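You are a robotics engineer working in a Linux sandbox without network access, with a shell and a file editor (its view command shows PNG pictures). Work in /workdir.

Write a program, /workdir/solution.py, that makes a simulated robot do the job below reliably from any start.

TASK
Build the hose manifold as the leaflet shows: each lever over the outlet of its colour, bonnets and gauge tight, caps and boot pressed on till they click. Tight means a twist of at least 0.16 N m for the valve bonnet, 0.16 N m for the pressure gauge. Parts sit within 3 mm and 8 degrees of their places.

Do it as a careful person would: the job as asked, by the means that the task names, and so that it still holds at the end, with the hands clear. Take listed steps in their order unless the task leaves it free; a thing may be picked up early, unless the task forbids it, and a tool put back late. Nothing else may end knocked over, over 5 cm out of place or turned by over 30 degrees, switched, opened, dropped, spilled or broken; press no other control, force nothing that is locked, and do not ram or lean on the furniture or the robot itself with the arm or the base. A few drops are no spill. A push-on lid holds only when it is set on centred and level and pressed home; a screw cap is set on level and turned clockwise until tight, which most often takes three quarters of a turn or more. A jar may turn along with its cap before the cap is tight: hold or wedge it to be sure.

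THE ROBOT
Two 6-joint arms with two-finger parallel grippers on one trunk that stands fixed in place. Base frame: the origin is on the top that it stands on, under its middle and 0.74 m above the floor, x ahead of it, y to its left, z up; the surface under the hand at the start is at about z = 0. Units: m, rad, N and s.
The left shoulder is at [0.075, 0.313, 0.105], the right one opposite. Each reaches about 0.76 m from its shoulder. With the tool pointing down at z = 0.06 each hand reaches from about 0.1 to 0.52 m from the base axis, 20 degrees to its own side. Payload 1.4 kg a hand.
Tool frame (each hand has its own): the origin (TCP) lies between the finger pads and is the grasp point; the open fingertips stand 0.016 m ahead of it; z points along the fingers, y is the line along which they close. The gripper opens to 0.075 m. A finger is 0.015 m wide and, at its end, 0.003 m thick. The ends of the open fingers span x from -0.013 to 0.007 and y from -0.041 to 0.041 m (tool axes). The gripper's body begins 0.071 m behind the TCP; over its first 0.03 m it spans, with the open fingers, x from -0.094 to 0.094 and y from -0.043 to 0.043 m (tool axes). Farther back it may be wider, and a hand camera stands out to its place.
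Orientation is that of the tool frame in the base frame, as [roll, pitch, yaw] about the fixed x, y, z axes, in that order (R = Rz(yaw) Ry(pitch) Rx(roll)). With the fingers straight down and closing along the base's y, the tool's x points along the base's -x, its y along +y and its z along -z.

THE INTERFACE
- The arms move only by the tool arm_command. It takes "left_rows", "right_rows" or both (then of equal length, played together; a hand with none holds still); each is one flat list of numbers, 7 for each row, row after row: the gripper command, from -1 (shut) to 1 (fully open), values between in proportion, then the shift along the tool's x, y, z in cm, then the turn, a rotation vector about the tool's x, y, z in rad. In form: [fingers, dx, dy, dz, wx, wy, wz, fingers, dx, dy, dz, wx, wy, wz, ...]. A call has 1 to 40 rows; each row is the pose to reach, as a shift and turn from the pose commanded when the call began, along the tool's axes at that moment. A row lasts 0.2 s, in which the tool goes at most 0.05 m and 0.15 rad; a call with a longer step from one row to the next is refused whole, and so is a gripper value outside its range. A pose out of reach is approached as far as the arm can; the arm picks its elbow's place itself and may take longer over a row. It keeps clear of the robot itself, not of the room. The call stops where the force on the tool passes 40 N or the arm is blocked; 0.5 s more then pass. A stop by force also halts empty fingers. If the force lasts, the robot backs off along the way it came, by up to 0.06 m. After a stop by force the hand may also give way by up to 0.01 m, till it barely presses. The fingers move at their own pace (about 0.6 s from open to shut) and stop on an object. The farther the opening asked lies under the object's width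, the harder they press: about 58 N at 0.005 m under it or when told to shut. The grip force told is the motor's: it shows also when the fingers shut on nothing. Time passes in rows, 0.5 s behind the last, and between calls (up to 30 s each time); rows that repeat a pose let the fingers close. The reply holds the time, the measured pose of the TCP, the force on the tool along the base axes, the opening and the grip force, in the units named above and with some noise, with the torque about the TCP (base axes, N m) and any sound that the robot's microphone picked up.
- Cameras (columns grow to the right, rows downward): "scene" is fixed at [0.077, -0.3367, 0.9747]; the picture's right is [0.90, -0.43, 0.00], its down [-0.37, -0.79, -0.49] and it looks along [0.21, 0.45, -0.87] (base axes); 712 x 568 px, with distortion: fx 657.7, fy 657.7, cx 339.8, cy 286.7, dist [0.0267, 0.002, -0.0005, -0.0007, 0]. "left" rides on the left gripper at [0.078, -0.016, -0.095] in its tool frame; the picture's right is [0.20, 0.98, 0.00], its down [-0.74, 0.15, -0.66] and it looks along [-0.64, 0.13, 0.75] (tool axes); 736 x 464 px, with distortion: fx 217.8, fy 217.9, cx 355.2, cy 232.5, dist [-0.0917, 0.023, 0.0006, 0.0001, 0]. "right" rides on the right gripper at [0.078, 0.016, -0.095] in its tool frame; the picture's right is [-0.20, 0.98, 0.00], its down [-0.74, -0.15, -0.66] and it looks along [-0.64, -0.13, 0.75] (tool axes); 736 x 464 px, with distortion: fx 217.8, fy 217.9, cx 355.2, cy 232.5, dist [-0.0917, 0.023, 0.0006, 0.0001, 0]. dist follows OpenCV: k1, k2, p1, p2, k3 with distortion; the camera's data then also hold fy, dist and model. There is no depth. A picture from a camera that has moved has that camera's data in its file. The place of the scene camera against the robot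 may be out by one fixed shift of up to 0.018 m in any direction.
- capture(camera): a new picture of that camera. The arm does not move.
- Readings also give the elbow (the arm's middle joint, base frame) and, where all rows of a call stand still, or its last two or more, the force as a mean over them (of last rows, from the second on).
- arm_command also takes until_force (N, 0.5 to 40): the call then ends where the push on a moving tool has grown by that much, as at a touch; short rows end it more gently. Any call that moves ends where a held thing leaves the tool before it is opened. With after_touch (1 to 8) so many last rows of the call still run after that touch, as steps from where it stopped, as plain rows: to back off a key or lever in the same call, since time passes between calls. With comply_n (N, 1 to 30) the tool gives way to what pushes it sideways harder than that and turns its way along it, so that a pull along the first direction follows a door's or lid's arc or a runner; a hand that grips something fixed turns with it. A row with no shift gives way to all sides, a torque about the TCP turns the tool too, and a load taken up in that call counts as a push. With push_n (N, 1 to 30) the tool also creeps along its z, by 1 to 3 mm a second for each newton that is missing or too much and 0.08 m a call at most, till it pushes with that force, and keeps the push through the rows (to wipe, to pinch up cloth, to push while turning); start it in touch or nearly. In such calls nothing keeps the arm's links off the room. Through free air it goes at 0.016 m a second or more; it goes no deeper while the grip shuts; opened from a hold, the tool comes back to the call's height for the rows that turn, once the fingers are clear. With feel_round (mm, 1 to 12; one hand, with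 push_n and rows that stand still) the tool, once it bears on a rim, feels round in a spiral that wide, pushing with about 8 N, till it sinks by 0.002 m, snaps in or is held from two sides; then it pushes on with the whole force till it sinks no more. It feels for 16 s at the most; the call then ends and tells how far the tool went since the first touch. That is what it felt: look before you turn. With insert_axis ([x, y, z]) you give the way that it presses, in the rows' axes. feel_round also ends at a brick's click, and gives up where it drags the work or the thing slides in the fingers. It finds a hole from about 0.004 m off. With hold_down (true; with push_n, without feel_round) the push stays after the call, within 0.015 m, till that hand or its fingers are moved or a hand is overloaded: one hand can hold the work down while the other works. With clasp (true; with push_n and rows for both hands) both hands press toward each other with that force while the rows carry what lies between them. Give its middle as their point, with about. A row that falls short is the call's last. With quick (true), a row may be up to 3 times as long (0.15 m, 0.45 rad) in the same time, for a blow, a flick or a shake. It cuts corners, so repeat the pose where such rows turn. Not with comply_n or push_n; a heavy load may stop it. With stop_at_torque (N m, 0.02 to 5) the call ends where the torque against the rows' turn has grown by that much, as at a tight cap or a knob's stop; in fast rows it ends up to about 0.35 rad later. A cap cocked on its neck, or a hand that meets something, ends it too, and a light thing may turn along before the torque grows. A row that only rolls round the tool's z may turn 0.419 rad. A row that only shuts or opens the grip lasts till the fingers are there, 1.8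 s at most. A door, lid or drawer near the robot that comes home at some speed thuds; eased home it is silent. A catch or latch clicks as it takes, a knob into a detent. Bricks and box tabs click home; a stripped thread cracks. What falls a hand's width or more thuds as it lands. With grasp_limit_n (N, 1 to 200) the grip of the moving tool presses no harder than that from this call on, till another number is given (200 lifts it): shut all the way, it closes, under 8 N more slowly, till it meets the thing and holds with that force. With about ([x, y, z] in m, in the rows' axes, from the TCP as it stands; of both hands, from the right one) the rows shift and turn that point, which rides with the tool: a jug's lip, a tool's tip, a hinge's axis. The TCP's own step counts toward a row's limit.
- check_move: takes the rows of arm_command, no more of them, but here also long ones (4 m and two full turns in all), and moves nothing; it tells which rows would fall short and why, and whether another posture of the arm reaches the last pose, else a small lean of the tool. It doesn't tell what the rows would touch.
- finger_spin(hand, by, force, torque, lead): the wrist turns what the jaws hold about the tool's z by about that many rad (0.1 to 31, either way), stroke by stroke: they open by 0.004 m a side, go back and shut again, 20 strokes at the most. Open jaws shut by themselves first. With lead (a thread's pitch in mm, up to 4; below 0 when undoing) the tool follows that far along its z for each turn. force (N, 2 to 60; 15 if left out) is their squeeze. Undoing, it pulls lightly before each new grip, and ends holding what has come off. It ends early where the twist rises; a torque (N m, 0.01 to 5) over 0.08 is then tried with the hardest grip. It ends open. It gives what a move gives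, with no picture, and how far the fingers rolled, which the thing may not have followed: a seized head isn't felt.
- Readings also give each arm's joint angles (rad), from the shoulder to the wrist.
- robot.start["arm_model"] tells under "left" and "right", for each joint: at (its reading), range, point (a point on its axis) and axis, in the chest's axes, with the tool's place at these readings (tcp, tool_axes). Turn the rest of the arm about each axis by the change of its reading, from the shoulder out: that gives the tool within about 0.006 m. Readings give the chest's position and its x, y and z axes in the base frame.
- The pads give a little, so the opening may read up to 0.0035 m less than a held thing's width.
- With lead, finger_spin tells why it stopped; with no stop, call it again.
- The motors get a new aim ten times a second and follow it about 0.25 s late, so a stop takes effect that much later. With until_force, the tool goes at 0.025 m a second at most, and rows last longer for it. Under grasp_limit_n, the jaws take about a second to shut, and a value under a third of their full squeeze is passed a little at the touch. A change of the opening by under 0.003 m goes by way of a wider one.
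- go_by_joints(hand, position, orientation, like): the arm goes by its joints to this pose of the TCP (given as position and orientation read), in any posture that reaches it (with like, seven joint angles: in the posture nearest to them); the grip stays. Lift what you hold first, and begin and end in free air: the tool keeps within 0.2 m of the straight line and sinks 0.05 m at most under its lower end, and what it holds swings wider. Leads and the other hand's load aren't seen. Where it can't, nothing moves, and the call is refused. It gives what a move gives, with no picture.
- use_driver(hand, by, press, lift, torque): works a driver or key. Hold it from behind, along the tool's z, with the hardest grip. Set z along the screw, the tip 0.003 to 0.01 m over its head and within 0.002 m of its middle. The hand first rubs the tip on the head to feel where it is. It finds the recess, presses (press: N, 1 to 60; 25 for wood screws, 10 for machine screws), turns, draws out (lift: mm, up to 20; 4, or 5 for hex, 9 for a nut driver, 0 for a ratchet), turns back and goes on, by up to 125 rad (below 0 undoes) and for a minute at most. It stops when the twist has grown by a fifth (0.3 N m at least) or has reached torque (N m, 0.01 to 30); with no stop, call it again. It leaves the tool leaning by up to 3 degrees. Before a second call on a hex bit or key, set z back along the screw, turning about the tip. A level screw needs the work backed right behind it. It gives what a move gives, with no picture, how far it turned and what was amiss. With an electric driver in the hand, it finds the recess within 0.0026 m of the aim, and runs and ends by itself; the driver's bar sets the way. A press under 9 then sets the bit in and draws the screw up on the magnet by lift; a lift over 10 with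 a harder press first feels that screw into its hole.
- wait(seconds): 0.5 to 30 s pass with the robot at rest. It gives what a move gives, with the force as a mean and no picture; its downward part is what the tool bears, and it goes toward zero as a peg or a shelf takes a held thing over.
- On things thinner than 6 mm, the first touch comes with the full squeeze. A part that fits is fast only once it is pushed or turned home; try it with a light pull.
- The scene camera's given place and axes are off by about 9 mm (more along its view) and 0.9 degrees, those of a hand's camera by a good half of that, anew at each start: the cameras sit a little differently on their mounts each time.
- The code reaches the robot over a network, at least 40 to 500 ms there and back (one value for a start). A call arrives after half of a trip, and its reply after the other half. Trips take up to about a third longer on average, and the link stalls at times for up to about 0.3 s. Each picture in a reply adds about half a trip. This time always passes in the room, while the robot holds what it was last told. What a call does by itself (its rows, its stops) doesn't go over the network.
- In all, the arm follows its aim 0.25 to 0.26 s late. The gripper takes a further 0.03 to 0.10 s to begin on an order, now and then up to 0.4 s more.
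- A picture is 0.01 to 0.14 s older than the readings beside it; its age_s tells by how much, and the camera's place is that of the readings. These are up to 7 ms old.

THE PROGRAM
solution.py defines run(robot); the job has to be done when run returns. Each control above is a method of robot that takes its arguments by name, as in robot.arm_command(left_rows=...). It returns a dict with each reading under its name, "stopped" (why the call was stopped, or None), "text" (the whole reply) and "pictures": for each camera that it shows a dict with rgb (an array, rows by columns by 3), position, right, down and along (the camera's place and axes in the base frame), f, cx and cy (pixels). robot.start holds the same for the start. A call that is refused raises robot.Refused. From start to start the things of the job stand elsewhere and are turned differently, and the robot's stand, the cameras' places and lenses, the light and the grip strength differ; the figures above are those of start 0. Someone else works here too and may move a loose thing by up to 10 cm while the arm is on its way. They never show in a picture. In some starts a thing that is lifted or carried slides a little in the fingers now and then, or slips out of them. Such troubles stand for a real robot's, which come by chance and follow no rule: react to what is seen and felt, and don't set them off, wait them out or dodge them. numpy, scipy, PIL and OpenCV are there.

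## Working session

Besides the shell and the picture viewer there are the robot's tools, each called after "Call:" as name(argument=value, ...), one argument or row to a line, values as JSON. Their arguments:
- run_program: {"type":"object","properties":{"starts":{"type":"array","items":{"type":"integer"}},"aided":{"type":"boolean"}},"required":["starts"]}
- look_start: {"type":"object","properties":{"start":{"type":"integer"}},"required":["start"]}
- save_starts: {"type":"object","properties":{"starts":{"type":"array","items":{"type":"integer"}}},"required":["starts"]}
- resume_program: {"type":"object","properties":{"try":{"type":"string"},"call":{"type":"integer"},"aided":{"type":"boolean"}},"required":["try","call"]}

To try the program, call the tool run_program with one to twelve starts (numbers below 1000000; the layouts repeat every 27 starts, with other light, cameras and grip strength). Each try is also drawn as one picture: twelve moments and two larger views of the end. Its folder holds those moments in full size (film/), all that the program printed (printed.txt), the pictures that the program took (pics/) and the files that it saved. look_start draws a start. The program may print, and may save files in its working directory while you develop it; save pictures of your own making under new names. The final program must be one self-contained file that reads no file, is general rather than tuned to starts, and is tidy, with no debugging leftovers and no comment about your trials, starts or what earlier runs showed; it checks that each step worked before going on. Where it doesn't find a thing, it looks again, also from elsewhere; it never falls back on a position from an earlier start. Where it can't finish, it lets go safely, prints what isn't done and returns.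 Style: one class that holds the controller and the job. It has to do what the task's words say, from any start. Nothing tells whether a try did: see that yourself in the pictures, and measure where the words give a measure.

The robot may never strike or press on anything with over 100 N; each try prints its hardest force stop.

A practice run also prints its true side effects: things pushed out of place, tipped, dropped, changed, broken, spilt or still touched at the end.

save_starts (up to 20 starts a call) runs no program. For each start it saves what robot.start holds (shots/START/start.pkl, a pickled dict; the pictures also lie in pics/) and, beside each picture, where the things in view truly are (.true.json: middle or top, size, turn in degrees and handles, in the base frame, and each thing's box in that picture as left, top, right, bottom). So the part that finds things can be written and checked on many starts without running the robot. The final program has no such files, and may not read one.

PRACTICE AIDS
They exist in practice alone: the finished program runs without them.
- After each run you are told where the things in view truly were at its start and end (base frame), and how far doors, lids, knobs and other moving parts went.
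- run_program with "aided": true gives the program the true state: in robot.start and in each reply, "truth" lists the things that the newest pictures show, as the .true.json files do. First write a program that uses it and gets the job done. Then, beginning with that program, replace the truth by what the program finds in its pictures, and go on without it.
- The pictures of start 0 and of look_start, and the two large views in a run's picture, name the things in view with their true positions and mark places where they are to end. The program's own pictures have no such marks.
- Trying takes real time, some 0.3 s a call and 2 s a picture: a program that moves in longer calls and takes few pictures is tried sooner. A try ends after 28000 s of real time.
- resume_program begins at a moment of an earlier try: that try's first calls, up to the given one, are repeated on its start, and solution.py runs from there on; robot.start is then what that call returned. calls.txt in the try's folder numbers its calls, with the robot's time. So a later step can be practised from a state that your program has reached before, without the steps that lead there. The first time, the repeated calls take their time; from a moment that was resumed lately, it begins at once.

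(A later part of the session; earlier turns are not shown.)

View /workdir/v/o8.png

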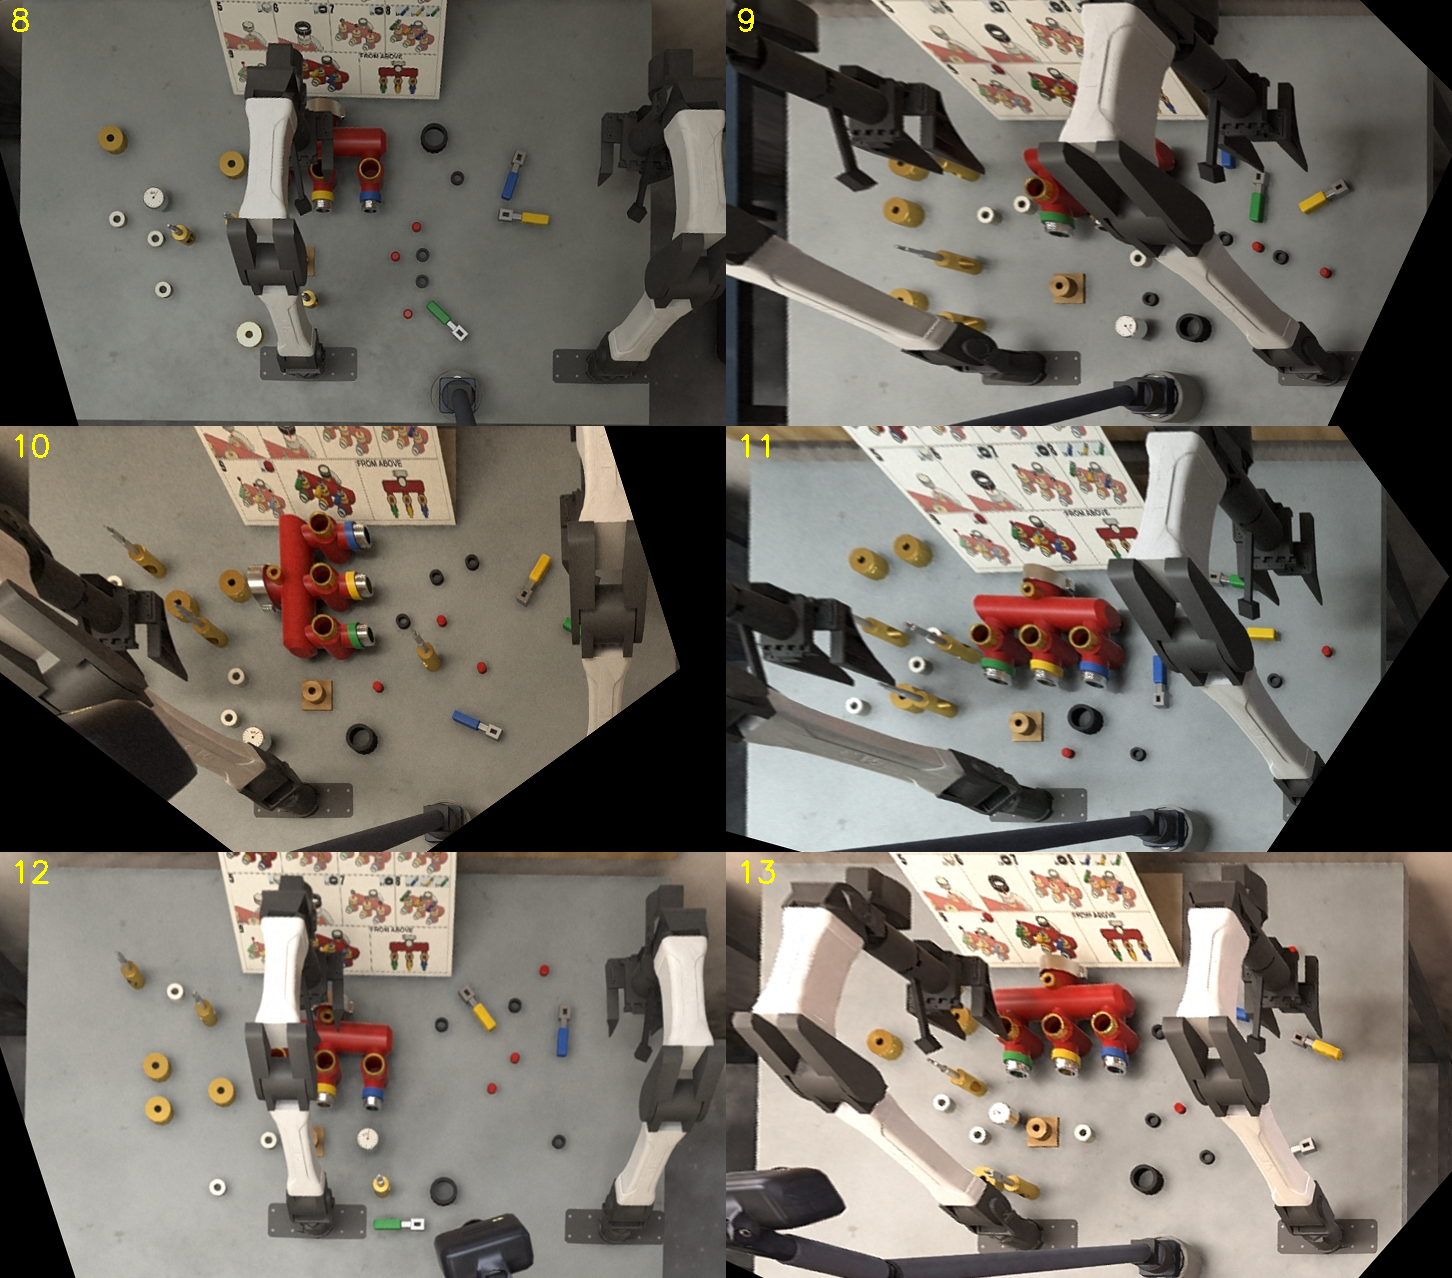

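View /workdir/v/o14.png

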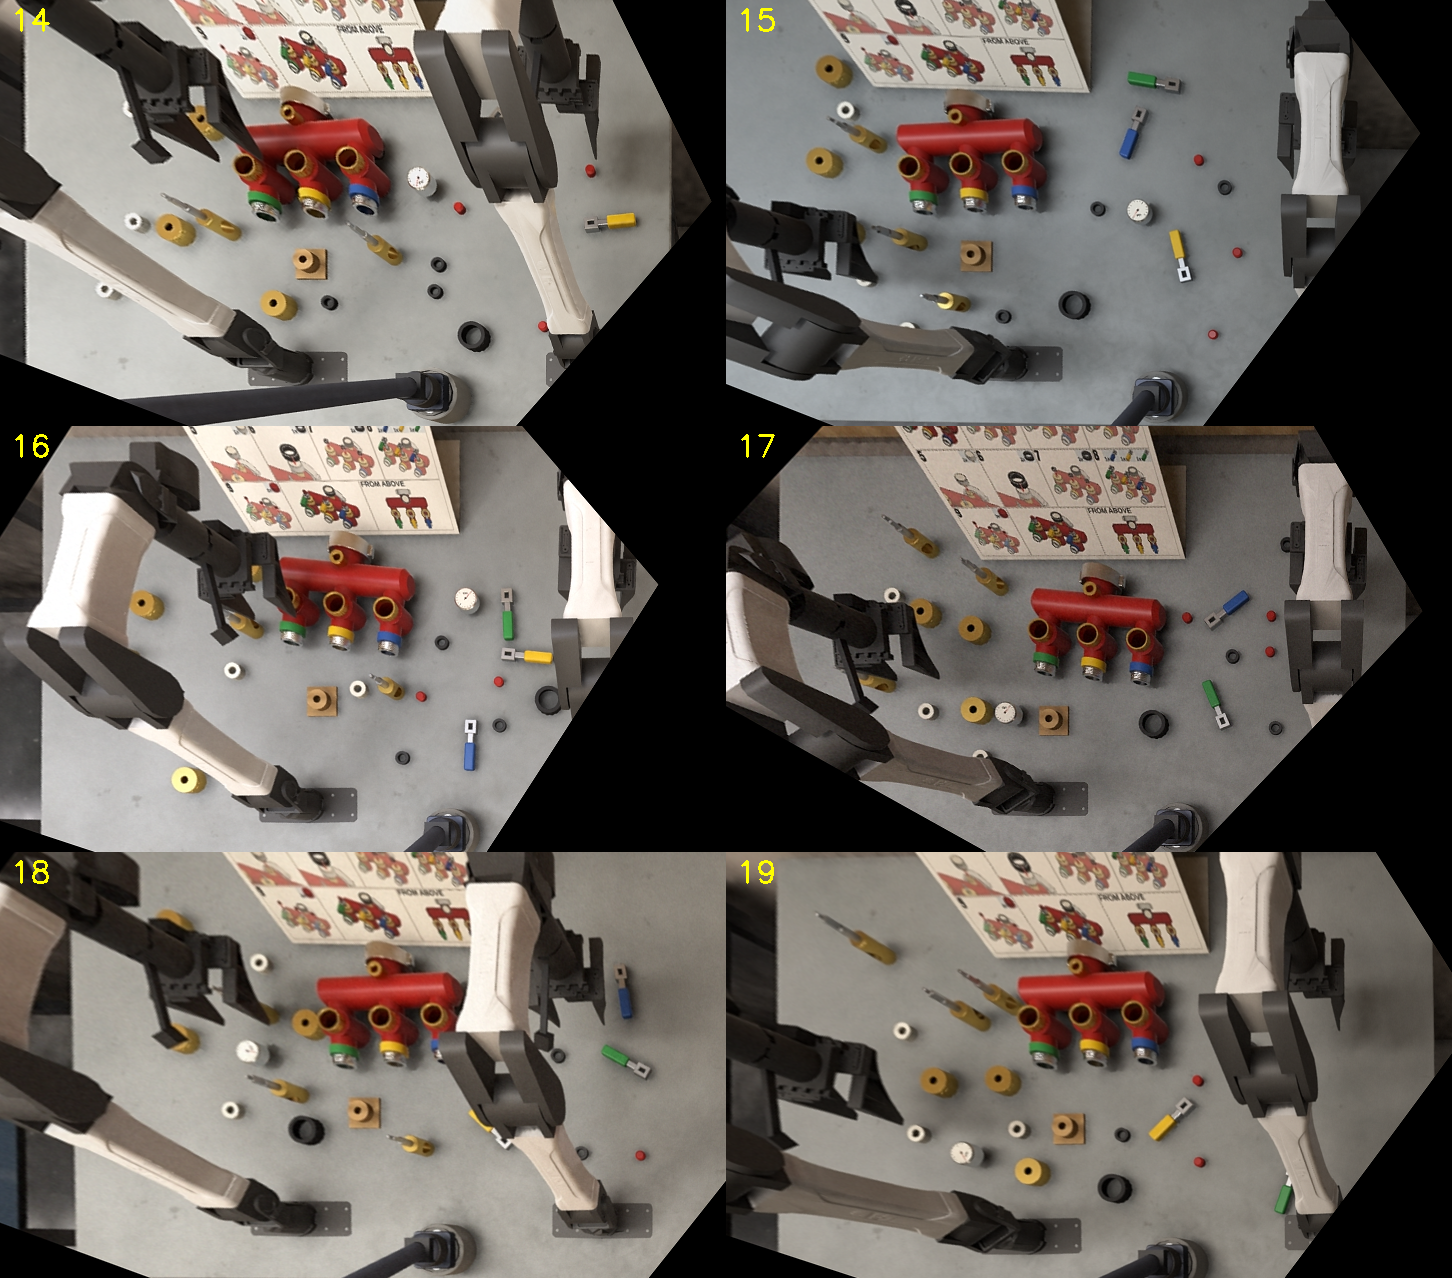

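View /workdir/v/o20.png

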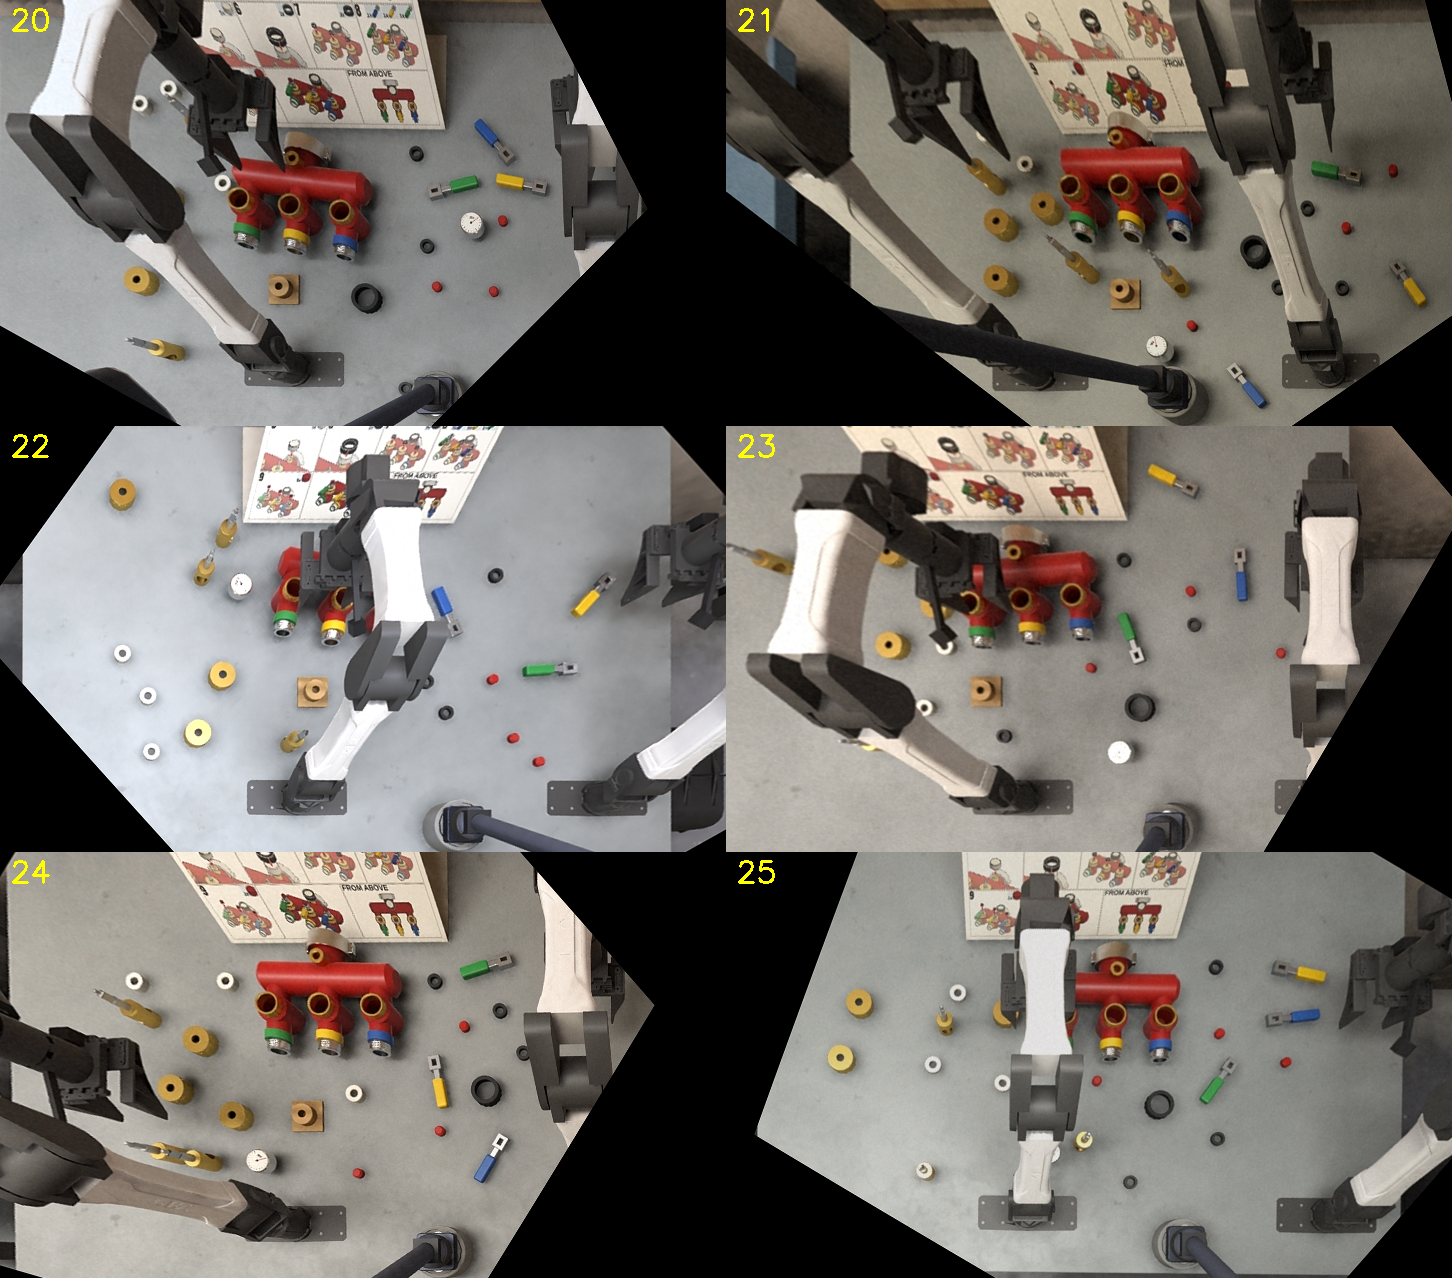

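```bash
cd /workdir; cat > solution.py <<'E'
import numpy as np, time, pickle, os
from scipy.spatial.transform import Rotation as Rot
def run(robot):
    print(os.getcwd(), os.listdir('.'), [m for m in dir(robot) if not m.startswith('_')])
    print(robot.start.keys()); print(robot.start.get('truth'))
    s=robot.start
    cmd={h:[np.array(s[h+'_position']),Rot.from_euler('xyz',s[h+'_orientation'])] for h in ('left','right')}
    def move(h,p,R,g=1,**kw):
        p0,R0=cmd[h]
        d=R0.inv().apply(np.array(p)-p0); w=(R0.inv()*R).as_rotvec()
        n=int(max(np.linalg.norm(d)/0.04,np.linalg.norm(w)/0.13))+1
        rows=[]
        for k in list(range(1,n+1))+[n]:
            rows+=[g,*(d*100*k/n),*(w*k/n)]
        t=time.time()
        r=robot.arm_command(**{h+'_rows':[float(x) for x in rows]},**kw)
        cmd[h]=[np.array(p),R]
        print('move',p,'->',r[h+'_position'],np.round(np.degrees((R.inv()*Rot.from_euler('xyz',r[h+'_orientation'])).as_rotvec()),1),r[h+'_wrist_force'],r['stopped'],list(r['pictures']),r['time'],round(time.time()-t,1))
        return r
    def D(yaw=0,pitch=0): return Rot.from_euler('z',yaw,degrees=True)*Rot.from_euler('y',pitch,degrees=True)*Rot.from_matrix(np.diag([-1,1,-1.]))
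    r=move('left',[0.234,0.498,0.2],D())
    print(r['text']); print(r.keys())
    r=move('left',[0.42,0.174,0.2],D())
    t=time.time(); r=robot.capture(camera='left'); print(time.time()-t, r['text'], r.keys(), r.get('truth'))
    r=move('left',[0.42,0.174,0.12],D()); robot.capture(camera='left')
    r=move('left',[0.42,0.174,0.2],D(0,25)); robot.capture(camera='left')
    r=move('left',[0.55,0.174,0.25],D(0,-20)); robot.capture(camera='left')
    r=move('left',[0.58,0.08,0.22],D(0,-20)); robot.capture(camera='left')
    r=move('left',[0.58,0.28,0.22],D(0,-20)); robot.capture(camera='left')
    r=move('left',[0.27,0.14,0.2],D(-30)); robot.capture(camera='left')
    r=move('left',[0.27,0.14,0.09],D(-30)); robot.capture(camera='left')
    r=move('left',[0.27,0.14,0.09],D(-30),g=-1); robot.capture(camera='left')
    print(robot.check_move(left_rows=[1,-40,0,0,0,0,0])['text'])
    robot.capture(camera='scene')
    open('test_out.txt','w').write('hi')
E
```

```text
(no output)
```

Call:
run_program(
  starts=[0],
  aided=true,
)

```text
start 0: the program ran to its end; ended at 20 s after 21 calls; force stops 0; side effects: none; picture: runs/003_start0/film.png
truly, at the start (base frame, m): manifold body middle [0.476, 0.174, 0.04], turned -87.0 degrees; valve plug middle [0.176, 0.573, 0.052], turned 69.0 degrees; gland ring middle [0.437, 0.579, 0.007], turned 124.0 degrees; spacer collar middle [0.436, -0.189, 0.005], turned -149.0 degrees; valve lever middle [0.222, -0.122, 0.008], turned -69.0 degrees; valve plug middle [0.251, 0.652, 0.052], turned -1.0 degrees; gland ring middle [0.318, 0.483, 0.007], turned 70.0 degrees; spacer collar middle [0.248, -0.268, 0.005], turned -165.0 degrees; valve lever middle [0.521, -0.196, 0.008], turned 142.0 degrees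; valve plug middle [0.598, 0.52, 0.052], turned -126.0 degrees; gland ring middle [0.548, 0.399, 0.007], turned 88.0 degrees; spacer collar middle [0.222, -0.209, 0.005], turned 43.0 degrees; valve lever middle [0.358, -0.106, 0.008], turned 10.0 degrees; valve bonnet middle [0.24, 0.378, 0.011], turned 92.0 degrees; stem cap middle [0.226, 0.185, 0.007], turned -16.0 degrees; valve bonnet middle [0.474, 0.449, 0.011], turned 129.0 degrees
truly, at the end (base frame, m): manifold body middle [0.476, 0.174, 0.04], turned -87.0 degrees; valve plug middle [0.176, 0.573, 0.052], turned 69.0 degrees; gland ring middle [0.437, 0.579, 0.007], turned 124.0 degrees; spacer collar middle [0.436, -0.189, 0.005], turned -149.0 degrees; valve lever middle [0.222, -0.122, 0.008], turned -69.0 degrees; valve plug middle [0.251, 0.652, 0.052], turned -1.0 degrees; gland ring middle [0.318, 0.483, 0.007], turned 70.0 degrees; spacer collar middle [0.248, -0.268, 0.005], turned -165.0 degrees; valve lever middle [0.521, -0.196, 0.008], turned 142.0 degrees; valve plug middle [0.598, 0.52, 0.052], turned -126.0 degrees; gland ring middle [0.548, 0.399, 0.007], turned 88.0 degrees; spacer collar middle [0.222, -0.209, 0.005], turned 43.0 degrees; valve lever middle [0.358, -0.106, 0.008], turned 10.0 degrees; valve bonnet middle [0.24, 0.378, 0.011], turned 92.0 degrees; stem cap middle [0.226, 0.185, 0.007], turned -16.0 degrees; valve bonnet middle [0.474, 0.449, 0.011], turned 129.0 degrees
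, {'name': 'gland ring', 'centre': [0.318, 0.483, 0.007], 'size': [0.032, 0.032, 0.014], 'yaw': 70.0, 'tilt': 0, 'foot_top_z': [0.0, 0.014]}, {'name': 'spacer collar', 'centre': [0.248, -0.268, 0.005], 'size': [0.027, 0.027, 0.009], 'yaw': -165.0, 'tilt': 0, 'foot_top_z': [0.0, 0.009]}, {'name': 'valve lever', 'centre': [0.521, -0.196, 0.008], 'size': [0.023, 0.102, 0.016], 'yaw': 142.0, 'tilt': 0, 'foot_top_z': [0.0, 0.016]}, {'name': 'valve plug', 'centre': [0.598, 0.52, 0.052], 'size': [0.032, 0.032, 0.104], 'yaw': -126.0, 'tilt': 0, 'foot_top_z': [0.0, 0.104]}, {'name': 'gland ring', 'centre': [0.548, 0.399, 0.007], 'size': [0.032, 0.032, 0.014], 'yaw': 88.0, 'tilt': 0, 'foot_top_z': [0.0, 0.014]}, {'name': 'spacer collar', 'centre': [0.222, -0.209, 0.005], 'size': [0.027, 0.027, 0.009], 'yaw': 43.0, 'tilt': 0, 'foot_top_z': [0.0, 0.009]}, {'name': 'valve lever', 'centre': [0.358, -0.106, 0.008], 'size': [0.023, 0.102, 0.016], 'yaw': 10.0, 'tilt': 0, 'foot_top_z': [0.0, 0.016]}, {'name': 'valve bonnet', 'centre': [0.24, 0.378, 0.011], 'size': [0.052, 0.052, 0.022], 'yaw': 92.0, 'tilt': 0, 'foot_top_z': [0.0, 0.022]}, {'name': 'stem cap', 'centre': [0.226, 0.185, 0.007], 'size': [0.019, 0.019, 0.013], 'yaw': -16.0, 'tilt': 0, 'foot_top_z': [0.0, 0.013]}, {'name': 'valve bonnet', 'centre': [0.474, 0.449, 0.011], 'size': [0.052, 0.052, 0.022], 'yaw': 129.0, 'tilt': 0, 'foot_top_z': [0.0, 0.022]}]
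move [0.42, 0.174, 0.12] -> [0.3149, 0.3591, 0.0997] [ 0.  -0.2  0.1] [1.8, 0.0, 2.8] None [] 4.8 0.6
move [0.42, 0.174, 0.2] -> [0.3147, 0.3597, 0.1303] [  0.3 -14.7   0.1] [-7.0, 0.5, -3.0] None [] 6.5 0.8
move [0.55, 0.174, 0.25] -> [0.4281, 0.3616, 0.2094] [ -1.  -12.2   0.4] [6.8, 1.3, 4.3] None [] 9.2 1.1
move [0.58, 0.08, 0.22] -> [0.4584, 0.2647, 0.1906] [  0.5 -13.1   0.9] [-3.4, 0.9, -0.3] None [] 11.0 0.7
move [0.58, 0.28, 0.22] -> [0.4638, 0.4676, 0.1929] [ -1.5 -14.   -0.7] [-8.0, -3.9, -5.8] None [] 13.4 0.8
move [0.27, 0.14, 0.2] -> [0.1767, 0.325, 0.1003] [ -7.1 -13.1   0.1] [1.0, 2.6, 3.0] None [] 16.3 1.0
move [0.27, 0.14, 0.09] -> [0.1714, 0.3253, 0.0915] [ -6.4 -11.7  -0. ] [0.5, 2.7, 2.8] None [] 17.5 0.6
move [0.27, 0.14, 0.09] -> [0.1728, 0.3258, 0.0913] [ -6.7 -11.9  -0. ] [1.4, 2.5, 2.1] None [] 19.2 0.7
left hand would fall short: row 1 (row 1: the arm would meet the robot's body; short by 0.399 m and 0.0 rad; no clear posture reaches the last pose from here; it does with the tool turned by [0.07, -0.244, 0.017] rad about the base axes)
```

```bash
cd /workdir; ls runs/* ; cut -c1-420 runs/003_start0/printed.txt | head -70; cut -c1-200 runs/003_start0/calls.txt
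```

```text
calls.txt
film
film.png
pics
printed.txt
solution.py
test_out.txt
/workdir/runs/003_start0 ['.link', 'solution.py', 'printed.txt', 'pics'] ['Refused', 'start']
dict_keys(['stopped', 'text', 'time', 'left_position', 'left_orientation', 'left_wrist_force', 'left_torque', 'left_width', 'left_gripper_force', 'left_joint angles', 'left_elbow', 'right_position', 'right_orientation', 'right_wrist_force', 'right_torque', 'right_width', 'right_gripper_force', 'right_joint angles', 'right_elbow', 'chest position', 'chest axes', 'truth', 'pictures', 'arm_model'])
[{'name': 'manifold body', 'centre': [0.476, 0.174, 0.04], 'size': [0.25, 0.208, 0.08], 'yaw': -87.0, 'tilt': 0, 'foot_top_z': [0.0, 0.08]}, {'name': 'valve plug', 'centre': [0.176, 0.573, 0.052], 'size': [0.032, 0.032, 0.104], 'yaw': 69.0, 'tilt': 0, 'foot_top_z': [0.0, 0.104]}, {'name': 'gland ring', 'centre': [0.437, 0.579, 0.007], 'size': [0.032, 0.032, 0.014], 'yaw': 124.0, 'tilt': 0, 'foot_top_z': [0.0, 0.014]}
move [0.234, 0.498, 0.2] -> [0.2329, 0.4977, 0.174] [-0.3  0.2 -0.2] [-1.4, -3.3, -4.8] None [] 1.2 0.7
time: 1.2
left_position: [0.2329, 0.4977, 0.174]
left_orientation: [3.136, -0.004, -3.138]
left_wrist_force: [-1.4, -3.3, -4.8]
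left_torque: [0.03, -0.03, 0.11]
left_width: 0.0749
left_gripper_force: 0.0
left_joint angles: [-0.737, 0.098, 0.0, 1.529, 1.515, 1.578, -0.731]
left_elbow: [0.0939, 0.331, 0.3678]
left hand out of reach, approached as far as the arm can: row 3 (row 3: joint 4 at its end (1 is at the shoulder); short by 0.02 m and 0.0 rad)
right_position: [0.3977, -0.2949, 0.1251]
right_orientation: [3.133, -0.012, 3.138]
right_wrist_force: [0.4, 0.2, -0.8]
right_torque: [-0.01, 0.01, -0.01]
right_width: 0.0749
right_gripper_force: 0.2
right_joint angles: [0.009, 0.443, 0.0, 1.285, 1.426, 1.562, 0.012]
right_elbow: [0.1929, -0.299, 0.3439]
left joints allow a turn about the tool's z of: [1.222, -2.967]
chest position: [0.0001, 0.0, 0.1051]
chest axes: [[1.0, 0.0, 0.0], [0.0, 1.0, 0.0], [0.0, 0.0, 1.0]]
dict_keys(['stopped', 'text', 'time', 'left_position', 'left_orientation', 'left_wrist_force', 'left_torque', 'left_width', 'left_gripper_force', 'left_joint angles', 'left_elbow', 'left hand out of reach, approached as far as the arm can', 'right_position', 'right_orientation', 'right_wrist_force', 'right_torque', 'right_width', 'right_gripper_force', 'right_joint angles', 'right_elbow', "left joints allow a turn ab
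move [0.42, 0.174, 0.2] -> [0.3122, 0.359, 0.1772] [-0.  -0.4  1. ] [-6.4, -1.6, -4.3] None [] 2.9 0.7
0.8519539833068848 taken dict_keys(['stopped', 'text', 'taken', 'truth', 'pictures']) [{'name': 'manifold body', 'centre': [0.476, 0.174, 0.04], 'size': [0.25, 0.208, 0.08], 'yaw': -87.0, 'tilt': 0, 'foot_top_z': [0.0, 0.08]}, {'name': 'valve plug', 'centre': [0.176, 0.573, 0.052], 'size': [0.032, 0.032, 0.104], 'yaw': 69.0, 'tilt': 0, 'foot_top_z': [0.0, 0.104]}, {'name': 'gland ring', 'centre': [0.437, 0.579, 0.007
move [0.42, 0.174, 0.12] -> [0.3149, 0.3591, 0.0997] [ 0.  -0.2  0.1] [1.8, 0.0, 2.8] None [] 4.8 0.6
move [0.42, 0.174, 0.2] -> [0.3147, 0.3597, 0.1303] [  0.3 -14.7   0.1] [-7.0, 0.5, -3.0] None [] 6.5 0.8
move [0.55, 0.174, 0.25] -> [0.4281, 0.3616, 0.2094] [ -1.  -12.2   0.4] [6.8, 1.3, 4.3] None [] 9.2 1.1
move [0.58, 0.08, 0.22] -> [0.4584, 0.2647, 0.1906] [  0.5 -13.1   0.9] [-3.4, 0.9, -0.3] None [] 11.0 0.7
move [0.58, 0.28, 0.22] -> [0.4638, 0.4676, 0.1929] [ -1.5 -14.   -0.7] [-8.0, -3.9, -5.8] None [] 13.4 0.8
move [0.27, 0.14, 0.2] -> [0.1767, 0.325, 0.1003] [ -7.1 -13.1   0.1] [1.0, 2.6, 3.0] None [] 16.3 1.0
move [0.27, 0.14, 0.09] -> [0.1714, 0.3253, 0.0915] [ -6.4 -11.7  -0. ] [0.5, 2.7, 2.8] None [] 17.5 0.6
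move [0.27, 0.14, 0.09] -> [0.1728, 0.3258, 0.0913] [ -6.7 -11.9  -0. ] [1.4, 2.5, 2.1] None [] 19.2 0.7
left hand would fall short: row 1 (row 1: the arm would meet the robot's body; short by 0.399 m and 0.0 rad; no clear posture reaches the last pose from here; it does with the tool turned by [0.07, -0.244, 0.017] rad about the base axes)
1 1.2 s arm_command
2 2.9 s arm_command
3 3.1 s capture
4 4.8 s arm_command
5 5.1 s capture
6 6.5 s arm_command
7 6.7 s capture
8 9.2 s arm_command
9 9.4 s capture
10 11.0 s arm_command
11 11.2 s capture
12 13.4 s arm_command
13 13.5 s capture
14 16.3 s arm_command
15 16.5 s capture
16 17.5 s arm_command
17 17.7 s capture
18 19.2 s arm_command
19 19.4 s capture
20 19.7 s check_move
21 19.9 s capture
```

```bash
cd /workdir; cat > kin.py <<'E'
import numpy as np, pickle
from scipy.spatial.transform import Rotation as Rot
IDX=[0,1,3,4,5,6]
class Kin:
    def __init__(s,m,chest):
        s.q0=np.array(m['at'])[IDX]; s.rng=np.array(m['range'])[IDX]
        s.P=np.array(m['point'])[IDX]+chest; s.A=np.array(m['axis'])[IDX]; s.A/=np.linalg.norm(s.A,axis=1)[:,None]
        s.p=np.array(m['tcp'])+chest; s.R=Rot.from_matrix(np.array(m['tool_axes']).T).as_matrix()
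    def fk(s,q):
        R=np.eye(3);t=np.zeros(3);Ps=[];As=[]
        for i in range(6):
            Ps.append(R@s.P[i]+t);As.append(R@s.A[i])
            Ri=Rot.from_rotvec(s.A[i]*(q[i]-s.q0[i])).as_matrix()
            t=R@(s.P[i]-Ri@s.P[i])+t;R=R@Ri
        return R@s.p+t,R@s.R,np.array(Ps),np.array(As)
    def ik(s,p,R,q):
        q=q.copy()
        for it in range(60):
            pp,RR,Ps,As=s.fk(q)
            e=np.r_[p-pp,0.2*Rot.from_matrix(R@RR.T).as_rotvec()]
            if np.linalg.norm(e)<1e-5: break
            J=np.vstack([np.cross(As,pp-Ps).T,0.2*As.T])
            d=J.T@np.linalg.solve(J@J.T+1e-5*np.eye(6),e)
            q=np.clip(q+d*min(1,0.4/np.abs(d).max()),s.rng[:,0],s.rng[:,1])
        return q,np.linalg.norm(e)
if __name__=='__main__':
    s=pickle.load(open('shots/1/start.pkl','rb'))
    np.set_printoptions(precision=4,suppress=True,linewidth=200)
    for h in ('left','right'):
        k=Kin(s['arm_model'][h],np.array(s['chest position']))
        q=np.array([0,0,np.pi/2,0,np.pi/2,0]);print(h,k.rng.T,*k.fk(q),sep='\n')
    k=Kin(s['arm_model']['left'],np.array(s['chest position']))
    D=np.diag([-1,1,-1.])
    for pitch in (0,-5,-10,-20,-30,10):
      print('pitch',pitch)
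      for r in np.arange(0.05,0.72,0.05):
        ok=[z for z in np.arange(0,0.4,0.01) if k.ik(np.array([0.06+r,0.3,z]),Rot.from_euler('y',pitch,degrees=True).as_matrix()@D,k.q0)[1]<1e-4]
        print('%.2f:'%r,'%.2f-%.2f'%(min(ok),max(ok)) if ok else None,end='  ')
      print()
E
python3 kin.py; python3 -c "
import cv2,numpy as np,glob
f=sorted(glob.glob('runs/003_start0/pics/*left.png'));print(f)
ims=[cv2.imread(x) for x in f]
cv2.imwrite('v/a.png',np.vstack([np.hstack([ims[1],ims[2]]),np.hstack([ims[-2],ims[-1]])]))"
```

```text
left
[[-2.5831 -1.5359  0.0349 -1.5359  0.0349 -2.0595]
 [ 3.0194  2.0595  3.0543  1.5359  3.1067  2.0595]]
[0.5652 0.3002 0.3849]
[[ 0.0001 -0.0001  1.    ]
 [-0.      1.      0.0001]
 [-1.     -0.      0.0001]]
[[0.06   0.3002 0.064 ]
 [0.08   0.3002 0.1049]
 [0.08   0.3002 0.369 ]
 [0.325  0.3002 0.4289]
 [0.399  0.3002 0.4684]
 [0.4343 0.3002 0.4289]]
[[ 0.      0.     -1.    ]
 [ 0.      1.      0.    ]
 [ 0.      1.      0.    ]
 [ 0.      1.      0.    ]
 [-0.0001  0.      1.    ]
 [-1.     -0.0001 -0.0001]]
right
[[-2.5831 -1.5359  0.0349 -1.5359  0.0349 -2.0595]
 [ 3.0194  2.0595  3.0543  1.5359  3.1067  2.0595]]
[ 0.5652 -0.2998  0.3849]
[[-0.0001 -0.      1.    ]
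 [ 0.0001  1.      0.    ]
 [-1.      0.0001 -0.0001]]
[[ 0.06   -0.2998  0.064 ]
 [ 0.08   -0.2998  0.1049]
 [ 0.08   -0.2998  0.369 ]
 [ 0.325  -0.2998  0.4288]
 [ 0.3989 -0.2998  0.4683]
 [ 0.4342 -0.2998  0.4288]]
[[ 0.      0.      1.    ]
 [ 0.      1.      0.    ]
 [ 0.      1.     -0.    ]
 [ 0.      1.     -0.    ]
 [-0.0001 -0.     -1.    ]
 [ 1.     -0.     -0.0001]]
pitch 0
0.05: 0.00-0.11  0.10: 0.00-0.14  0.15: 0.00-0.16  0.20: 0.00-0.17  0.25: 0.00-0.17  0.30: 0.00-0.16  0.35: 0.00-0.14  0.40: 0.00-0.11  0.45: 0.00-0.05  0.50: None  0.55: None  0.60: None  0.65: None  0.70: None  
pitch -5
0.05: 0.00-0.11  0.10: 0.00-0.15  0.15: 0.00-0.18  0.20: 0.00-0.19  0.25: 0.00-0.19  0.30: 0.00-0.19  0.35: 0.00-0.17  0.40: 0.00-0.14  0.45: 0.00-0.09  0.50: None  0.55: None  0.60: None  0.65: None  0.70: None  
pitch -10
0.05: 0.00-0.12  0.10: 0.00-0.16  0.15: 0.00-0.19  0.20: 0.00-0.21  0.25: 0.00-0.21  0.30: 0.00-0.21  0.35: 0.00-0.19  0.40: 0.00-0.17  0.45: 0.00-0.12  0.50: 0.00-0.04  0.55: None  0.60: None  0.65: None  0.70: None  
pitch -20
0.05: 0.00-0.13  0.10: 0.00-0.19  0.15: 0.00-0.22  0.20: 0.00-0.24  0.25: 0.00-0.25  0.30: 0.00-0.25  0.35: 0.00-0.25  0.40: 0.00-0.22  0.45: 0.00-0.19  0.50: 0.00-0.13  0.55: 0.00-0.02  0.60: None  0.65: None  0.70: None  
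pitch -30
0.05: 0.03-0.15  0.10: 0.00-0.22  0.15: 0.00-0.26  0.20: 0.00-0.29  0.25: 0.00-0.30  0.30: 0.00-0.30  0.35: 0.00-0.30  0.40: 0.00-0.28  0.45: 0.00-0.25  0.50: 0.00-0.20  0.55: 0.00-0.13  0.60: 0.00-0.01  0.65: None  0.70: None  
pitch 10
0.05: 0.00-0.10  0.10: 0.00-0.13  0.15: 0.00-0.14  0.20: 0.00-0.14  0.25: 0.00-0.14  0.30: 0.00-0.12  0.35: 0.00-0.09  0.40: 0.00-0.03  0.45: None  0.50: None  0.55: None  0.60: None  0.65: None  0.70: None  
['runs/003_start0/pics/000_left.png', 'runs/003_start0/pics/003_left.png', 'runs/003_start0/pics/005_left.png', 'runs/003_start0/pics/008_left.png', 'runs/003_start0/pics/010_left.png', 'runs/003_start0/pics/013_left.png', 'runs/003_start0/pics/015_left.png', 'runs/003_start0/pics/018_left.png', 'runs/003_start0/pics/020_left.png', 'runs/003_start0/pics/022_left.png']
```

View /workdir/v/a.png

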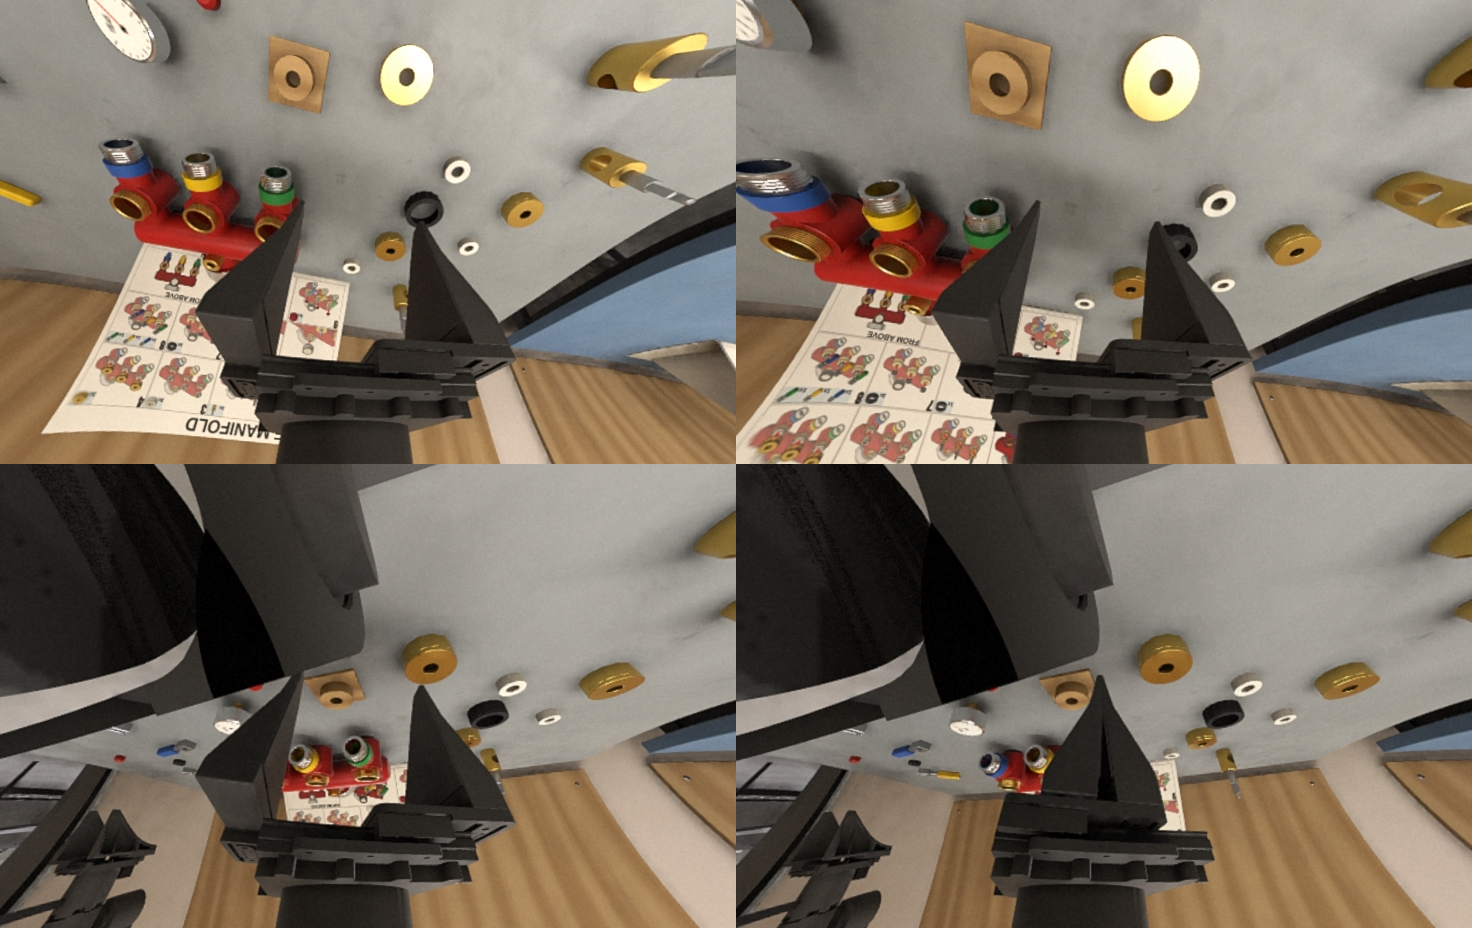

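```bash
cd /workdir; cat > dev.py <<'E'
import numpy as np, time, pickle, os
from scipy.spatial.transform import Rotation as Rot
from kin import Kin, IDX
np.set_printoptions(precision=4,suppress=True,linewidth=200)
DOWN=np.diag([-1,1,-1.])
def rv(w): return Rot.from_rotvec(w).as_matrix()
def lg(R): return Rot.from_matrix(R).as_rotvec()
def Rz(a): return rv([0,0,np.radians(a)])
def Ry(a): return rv([0,np.radians(a),0])
BASE={'left':np.array([.06,.3,0]),'right':np.array([.06,-.3,0])}
class Dev:
    def __init__(s,robot,model=None):
        s.r=robot; st=robot.start; s.last=st; s.log=[]
        m=st.get('arm_model') or pickle.load(open('/workdir/shots/1/start.pkl','rb'))['arm_model']
        s.kin={h:Kin(m[h],np.array([0.0001,0,0.1051])) for h in BASE}
        s.cmd={h:list(s.pose(h)) for h in BASE}; s.g={h:1 for h in BASE}
        s.qc={h:s.q(h) for h in BASE}
    def pose(s,h): return np.array(s.last[h+'_position']),Rot.from_euler('xyz',s.last[h+'_orientation']).as_matrix()
    def q(s,h): return np.array(s.last[h+'_joint angles'])[IDX]
    def rows(s,h,poses,g=None,**kw):
        if g is not None: s.g[h]=g
        p0,R0=s.cmd[h]; rows=[]
        for p,R in poses: rows+=[s.g[h],*(R0.T@(p-p0)*100),*lg(R0.T@R)]
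        r=s.r.arm_command(**{h+'_rows':[float(x) for x in rows]},**kw)
        s.last=r; s.cmd[h]=list(poses[-1]); s.qc[h]=s.kin[h].ik(*poses[-1],s.q(h))[0]
        s.log.append(dict(kind='move',h=h,cmd=poses[-1],qc=s.qc[h],r={k:v for k,v in r.items() if k!='pictures'}))
        extra=[l for l in r['text'].split('\n') if not l.startswith(('left_','right_','chest','time')) and 'joints allow' not in l]
        if extra or r['stopped']: print('  !',r['stopped'],extra)
        return r
    def goq(s,h,q,g=None,hold=1):
        q0=s.qc[h]; k=s.kin[h]
        n=1
        while True:
            poses=[s.cmd[h]]+[k.fk(q0+(q-q0)*i/n)[:2] for i in range(1,n+1)]
            if all(np.linalg.norm(a[0]-b[0])<0.045 and np.linalg.norm(lg(a[1].T@b[1]))<0.14 for a,b in zip(poses,poses[1:])): break
            n+=1
        poses=poses[1:]+[poses[-1]]*hold
        for i in range(0,len(poses),20): r=s.rows(h,poses[i:i+20],g)
        return r
    def go(s,h,p,R,g=None):
        q,e=s.kin[h].ik(np.array(p),R,s.qc[h])
        if e>1e-3: print('unreachable',p,e); return
        return s.goq(h,q,g)
    def line(s,h,p,R=None,g=None,step=0.03,hold=1,**kw):
        p0,R0=s.cmd[h]; p=np.array(p,float); R=R0 if R is None else R
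        w=lg(R0.T@R); n=int(max(np.linalg.norm(p-p0)/step,np.linalg.norm(w)/0.13))+1
        return s.rows(h,[(p0+(p-p0)*k/n,R0@rv(w*k/n)) for k in list(range(1,n+1))+[n]*hold],g,**kw)
    def polar(s,h,az,r,z,pitch=0,roll=0):
        return BASE[h]+Rz(az)@np.array([r,0,z]),Rz(az)@Ry(pitch)@Rz(roll)@DOWN
    def at(s,h,p,pitch=0,roll=0):
        d=np.array(p)-BASE[h]; az=np.degrees(np.arctan2(d[1],d[0]))
        return np.array(p,float),Rz(az)@Ry(pitch)@Rz(roll)@DOWN
    def snap(s,h,tag=''):
        r=s.r.capture(camera=h); c=r['pictures'][h]
        s.log.append(dict(kind='pic',h=h,cam=c,tag=tag,qc=s.qc.get(h),r={k:v for k,v in s.last.items() if k!='pictures'},truth=r.get('truth')))
        return c
    def save(s): pickle.dump(s.log,open('log.pkl','wb'))
E
cat > solution.py <<'E'
import sys; sys.path.insert(0,'/workdir')
from dev import *
def run(robot):
    d=Dev(robot)
    try:
        for h,azs in (('left',(90,60,30,0,-30,-60)),('right',(60,30,0,-30))):
            p,R=d.pose(h); v=p-BASE[h]; az=np.degrees(np.arctan2(v[1],v[0]))
            d.go(h,*d.polar(h,az,0.25,0.17,-5))
            for a in azs: d.go(h,*d.polar(h,a,0.22,0.18,-5)); d.snap(h,'near')
            for a in azs[::-1]: d.go(h,*d.polar(h,a,0.38,0.19,-15)); d.snap(h,'far')
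            for a,roll in ((20,-80),(20,80),(-20,80),(-20,-80),(0,-40),(0,40)): d.go(h,*d.polar(h,a,0.3,0.17,-5,roll)); d.snap(h,'roll')
            d.go(h,*d.polar(h,60 if h=='left' else -30,0.25,0.17,-5))
        h='left'
        d.go(h,*d.polar(h,-20,0.28,0.15,0))
        p0,R0=d.cmd[h]
        for ax in range(3):
            for k in [1,2,3,4,6,8,7,6,5,4,2,0,-2,-4,-2,0]:
                p=p0+np.eye(3)[ax]*k*0.001
                d.line(h,p,R0,hold=0)
                pp,RR=d.pose(h)
                print(ax,k,(pp-p0)*1000,np.degrees(lg(RR@R0.T)).round(1),(d.q(h)-d.qc[h])*1000,d.last['left_wrist_force'])
    finally: d.save()
E
```

```text
(no output)
```

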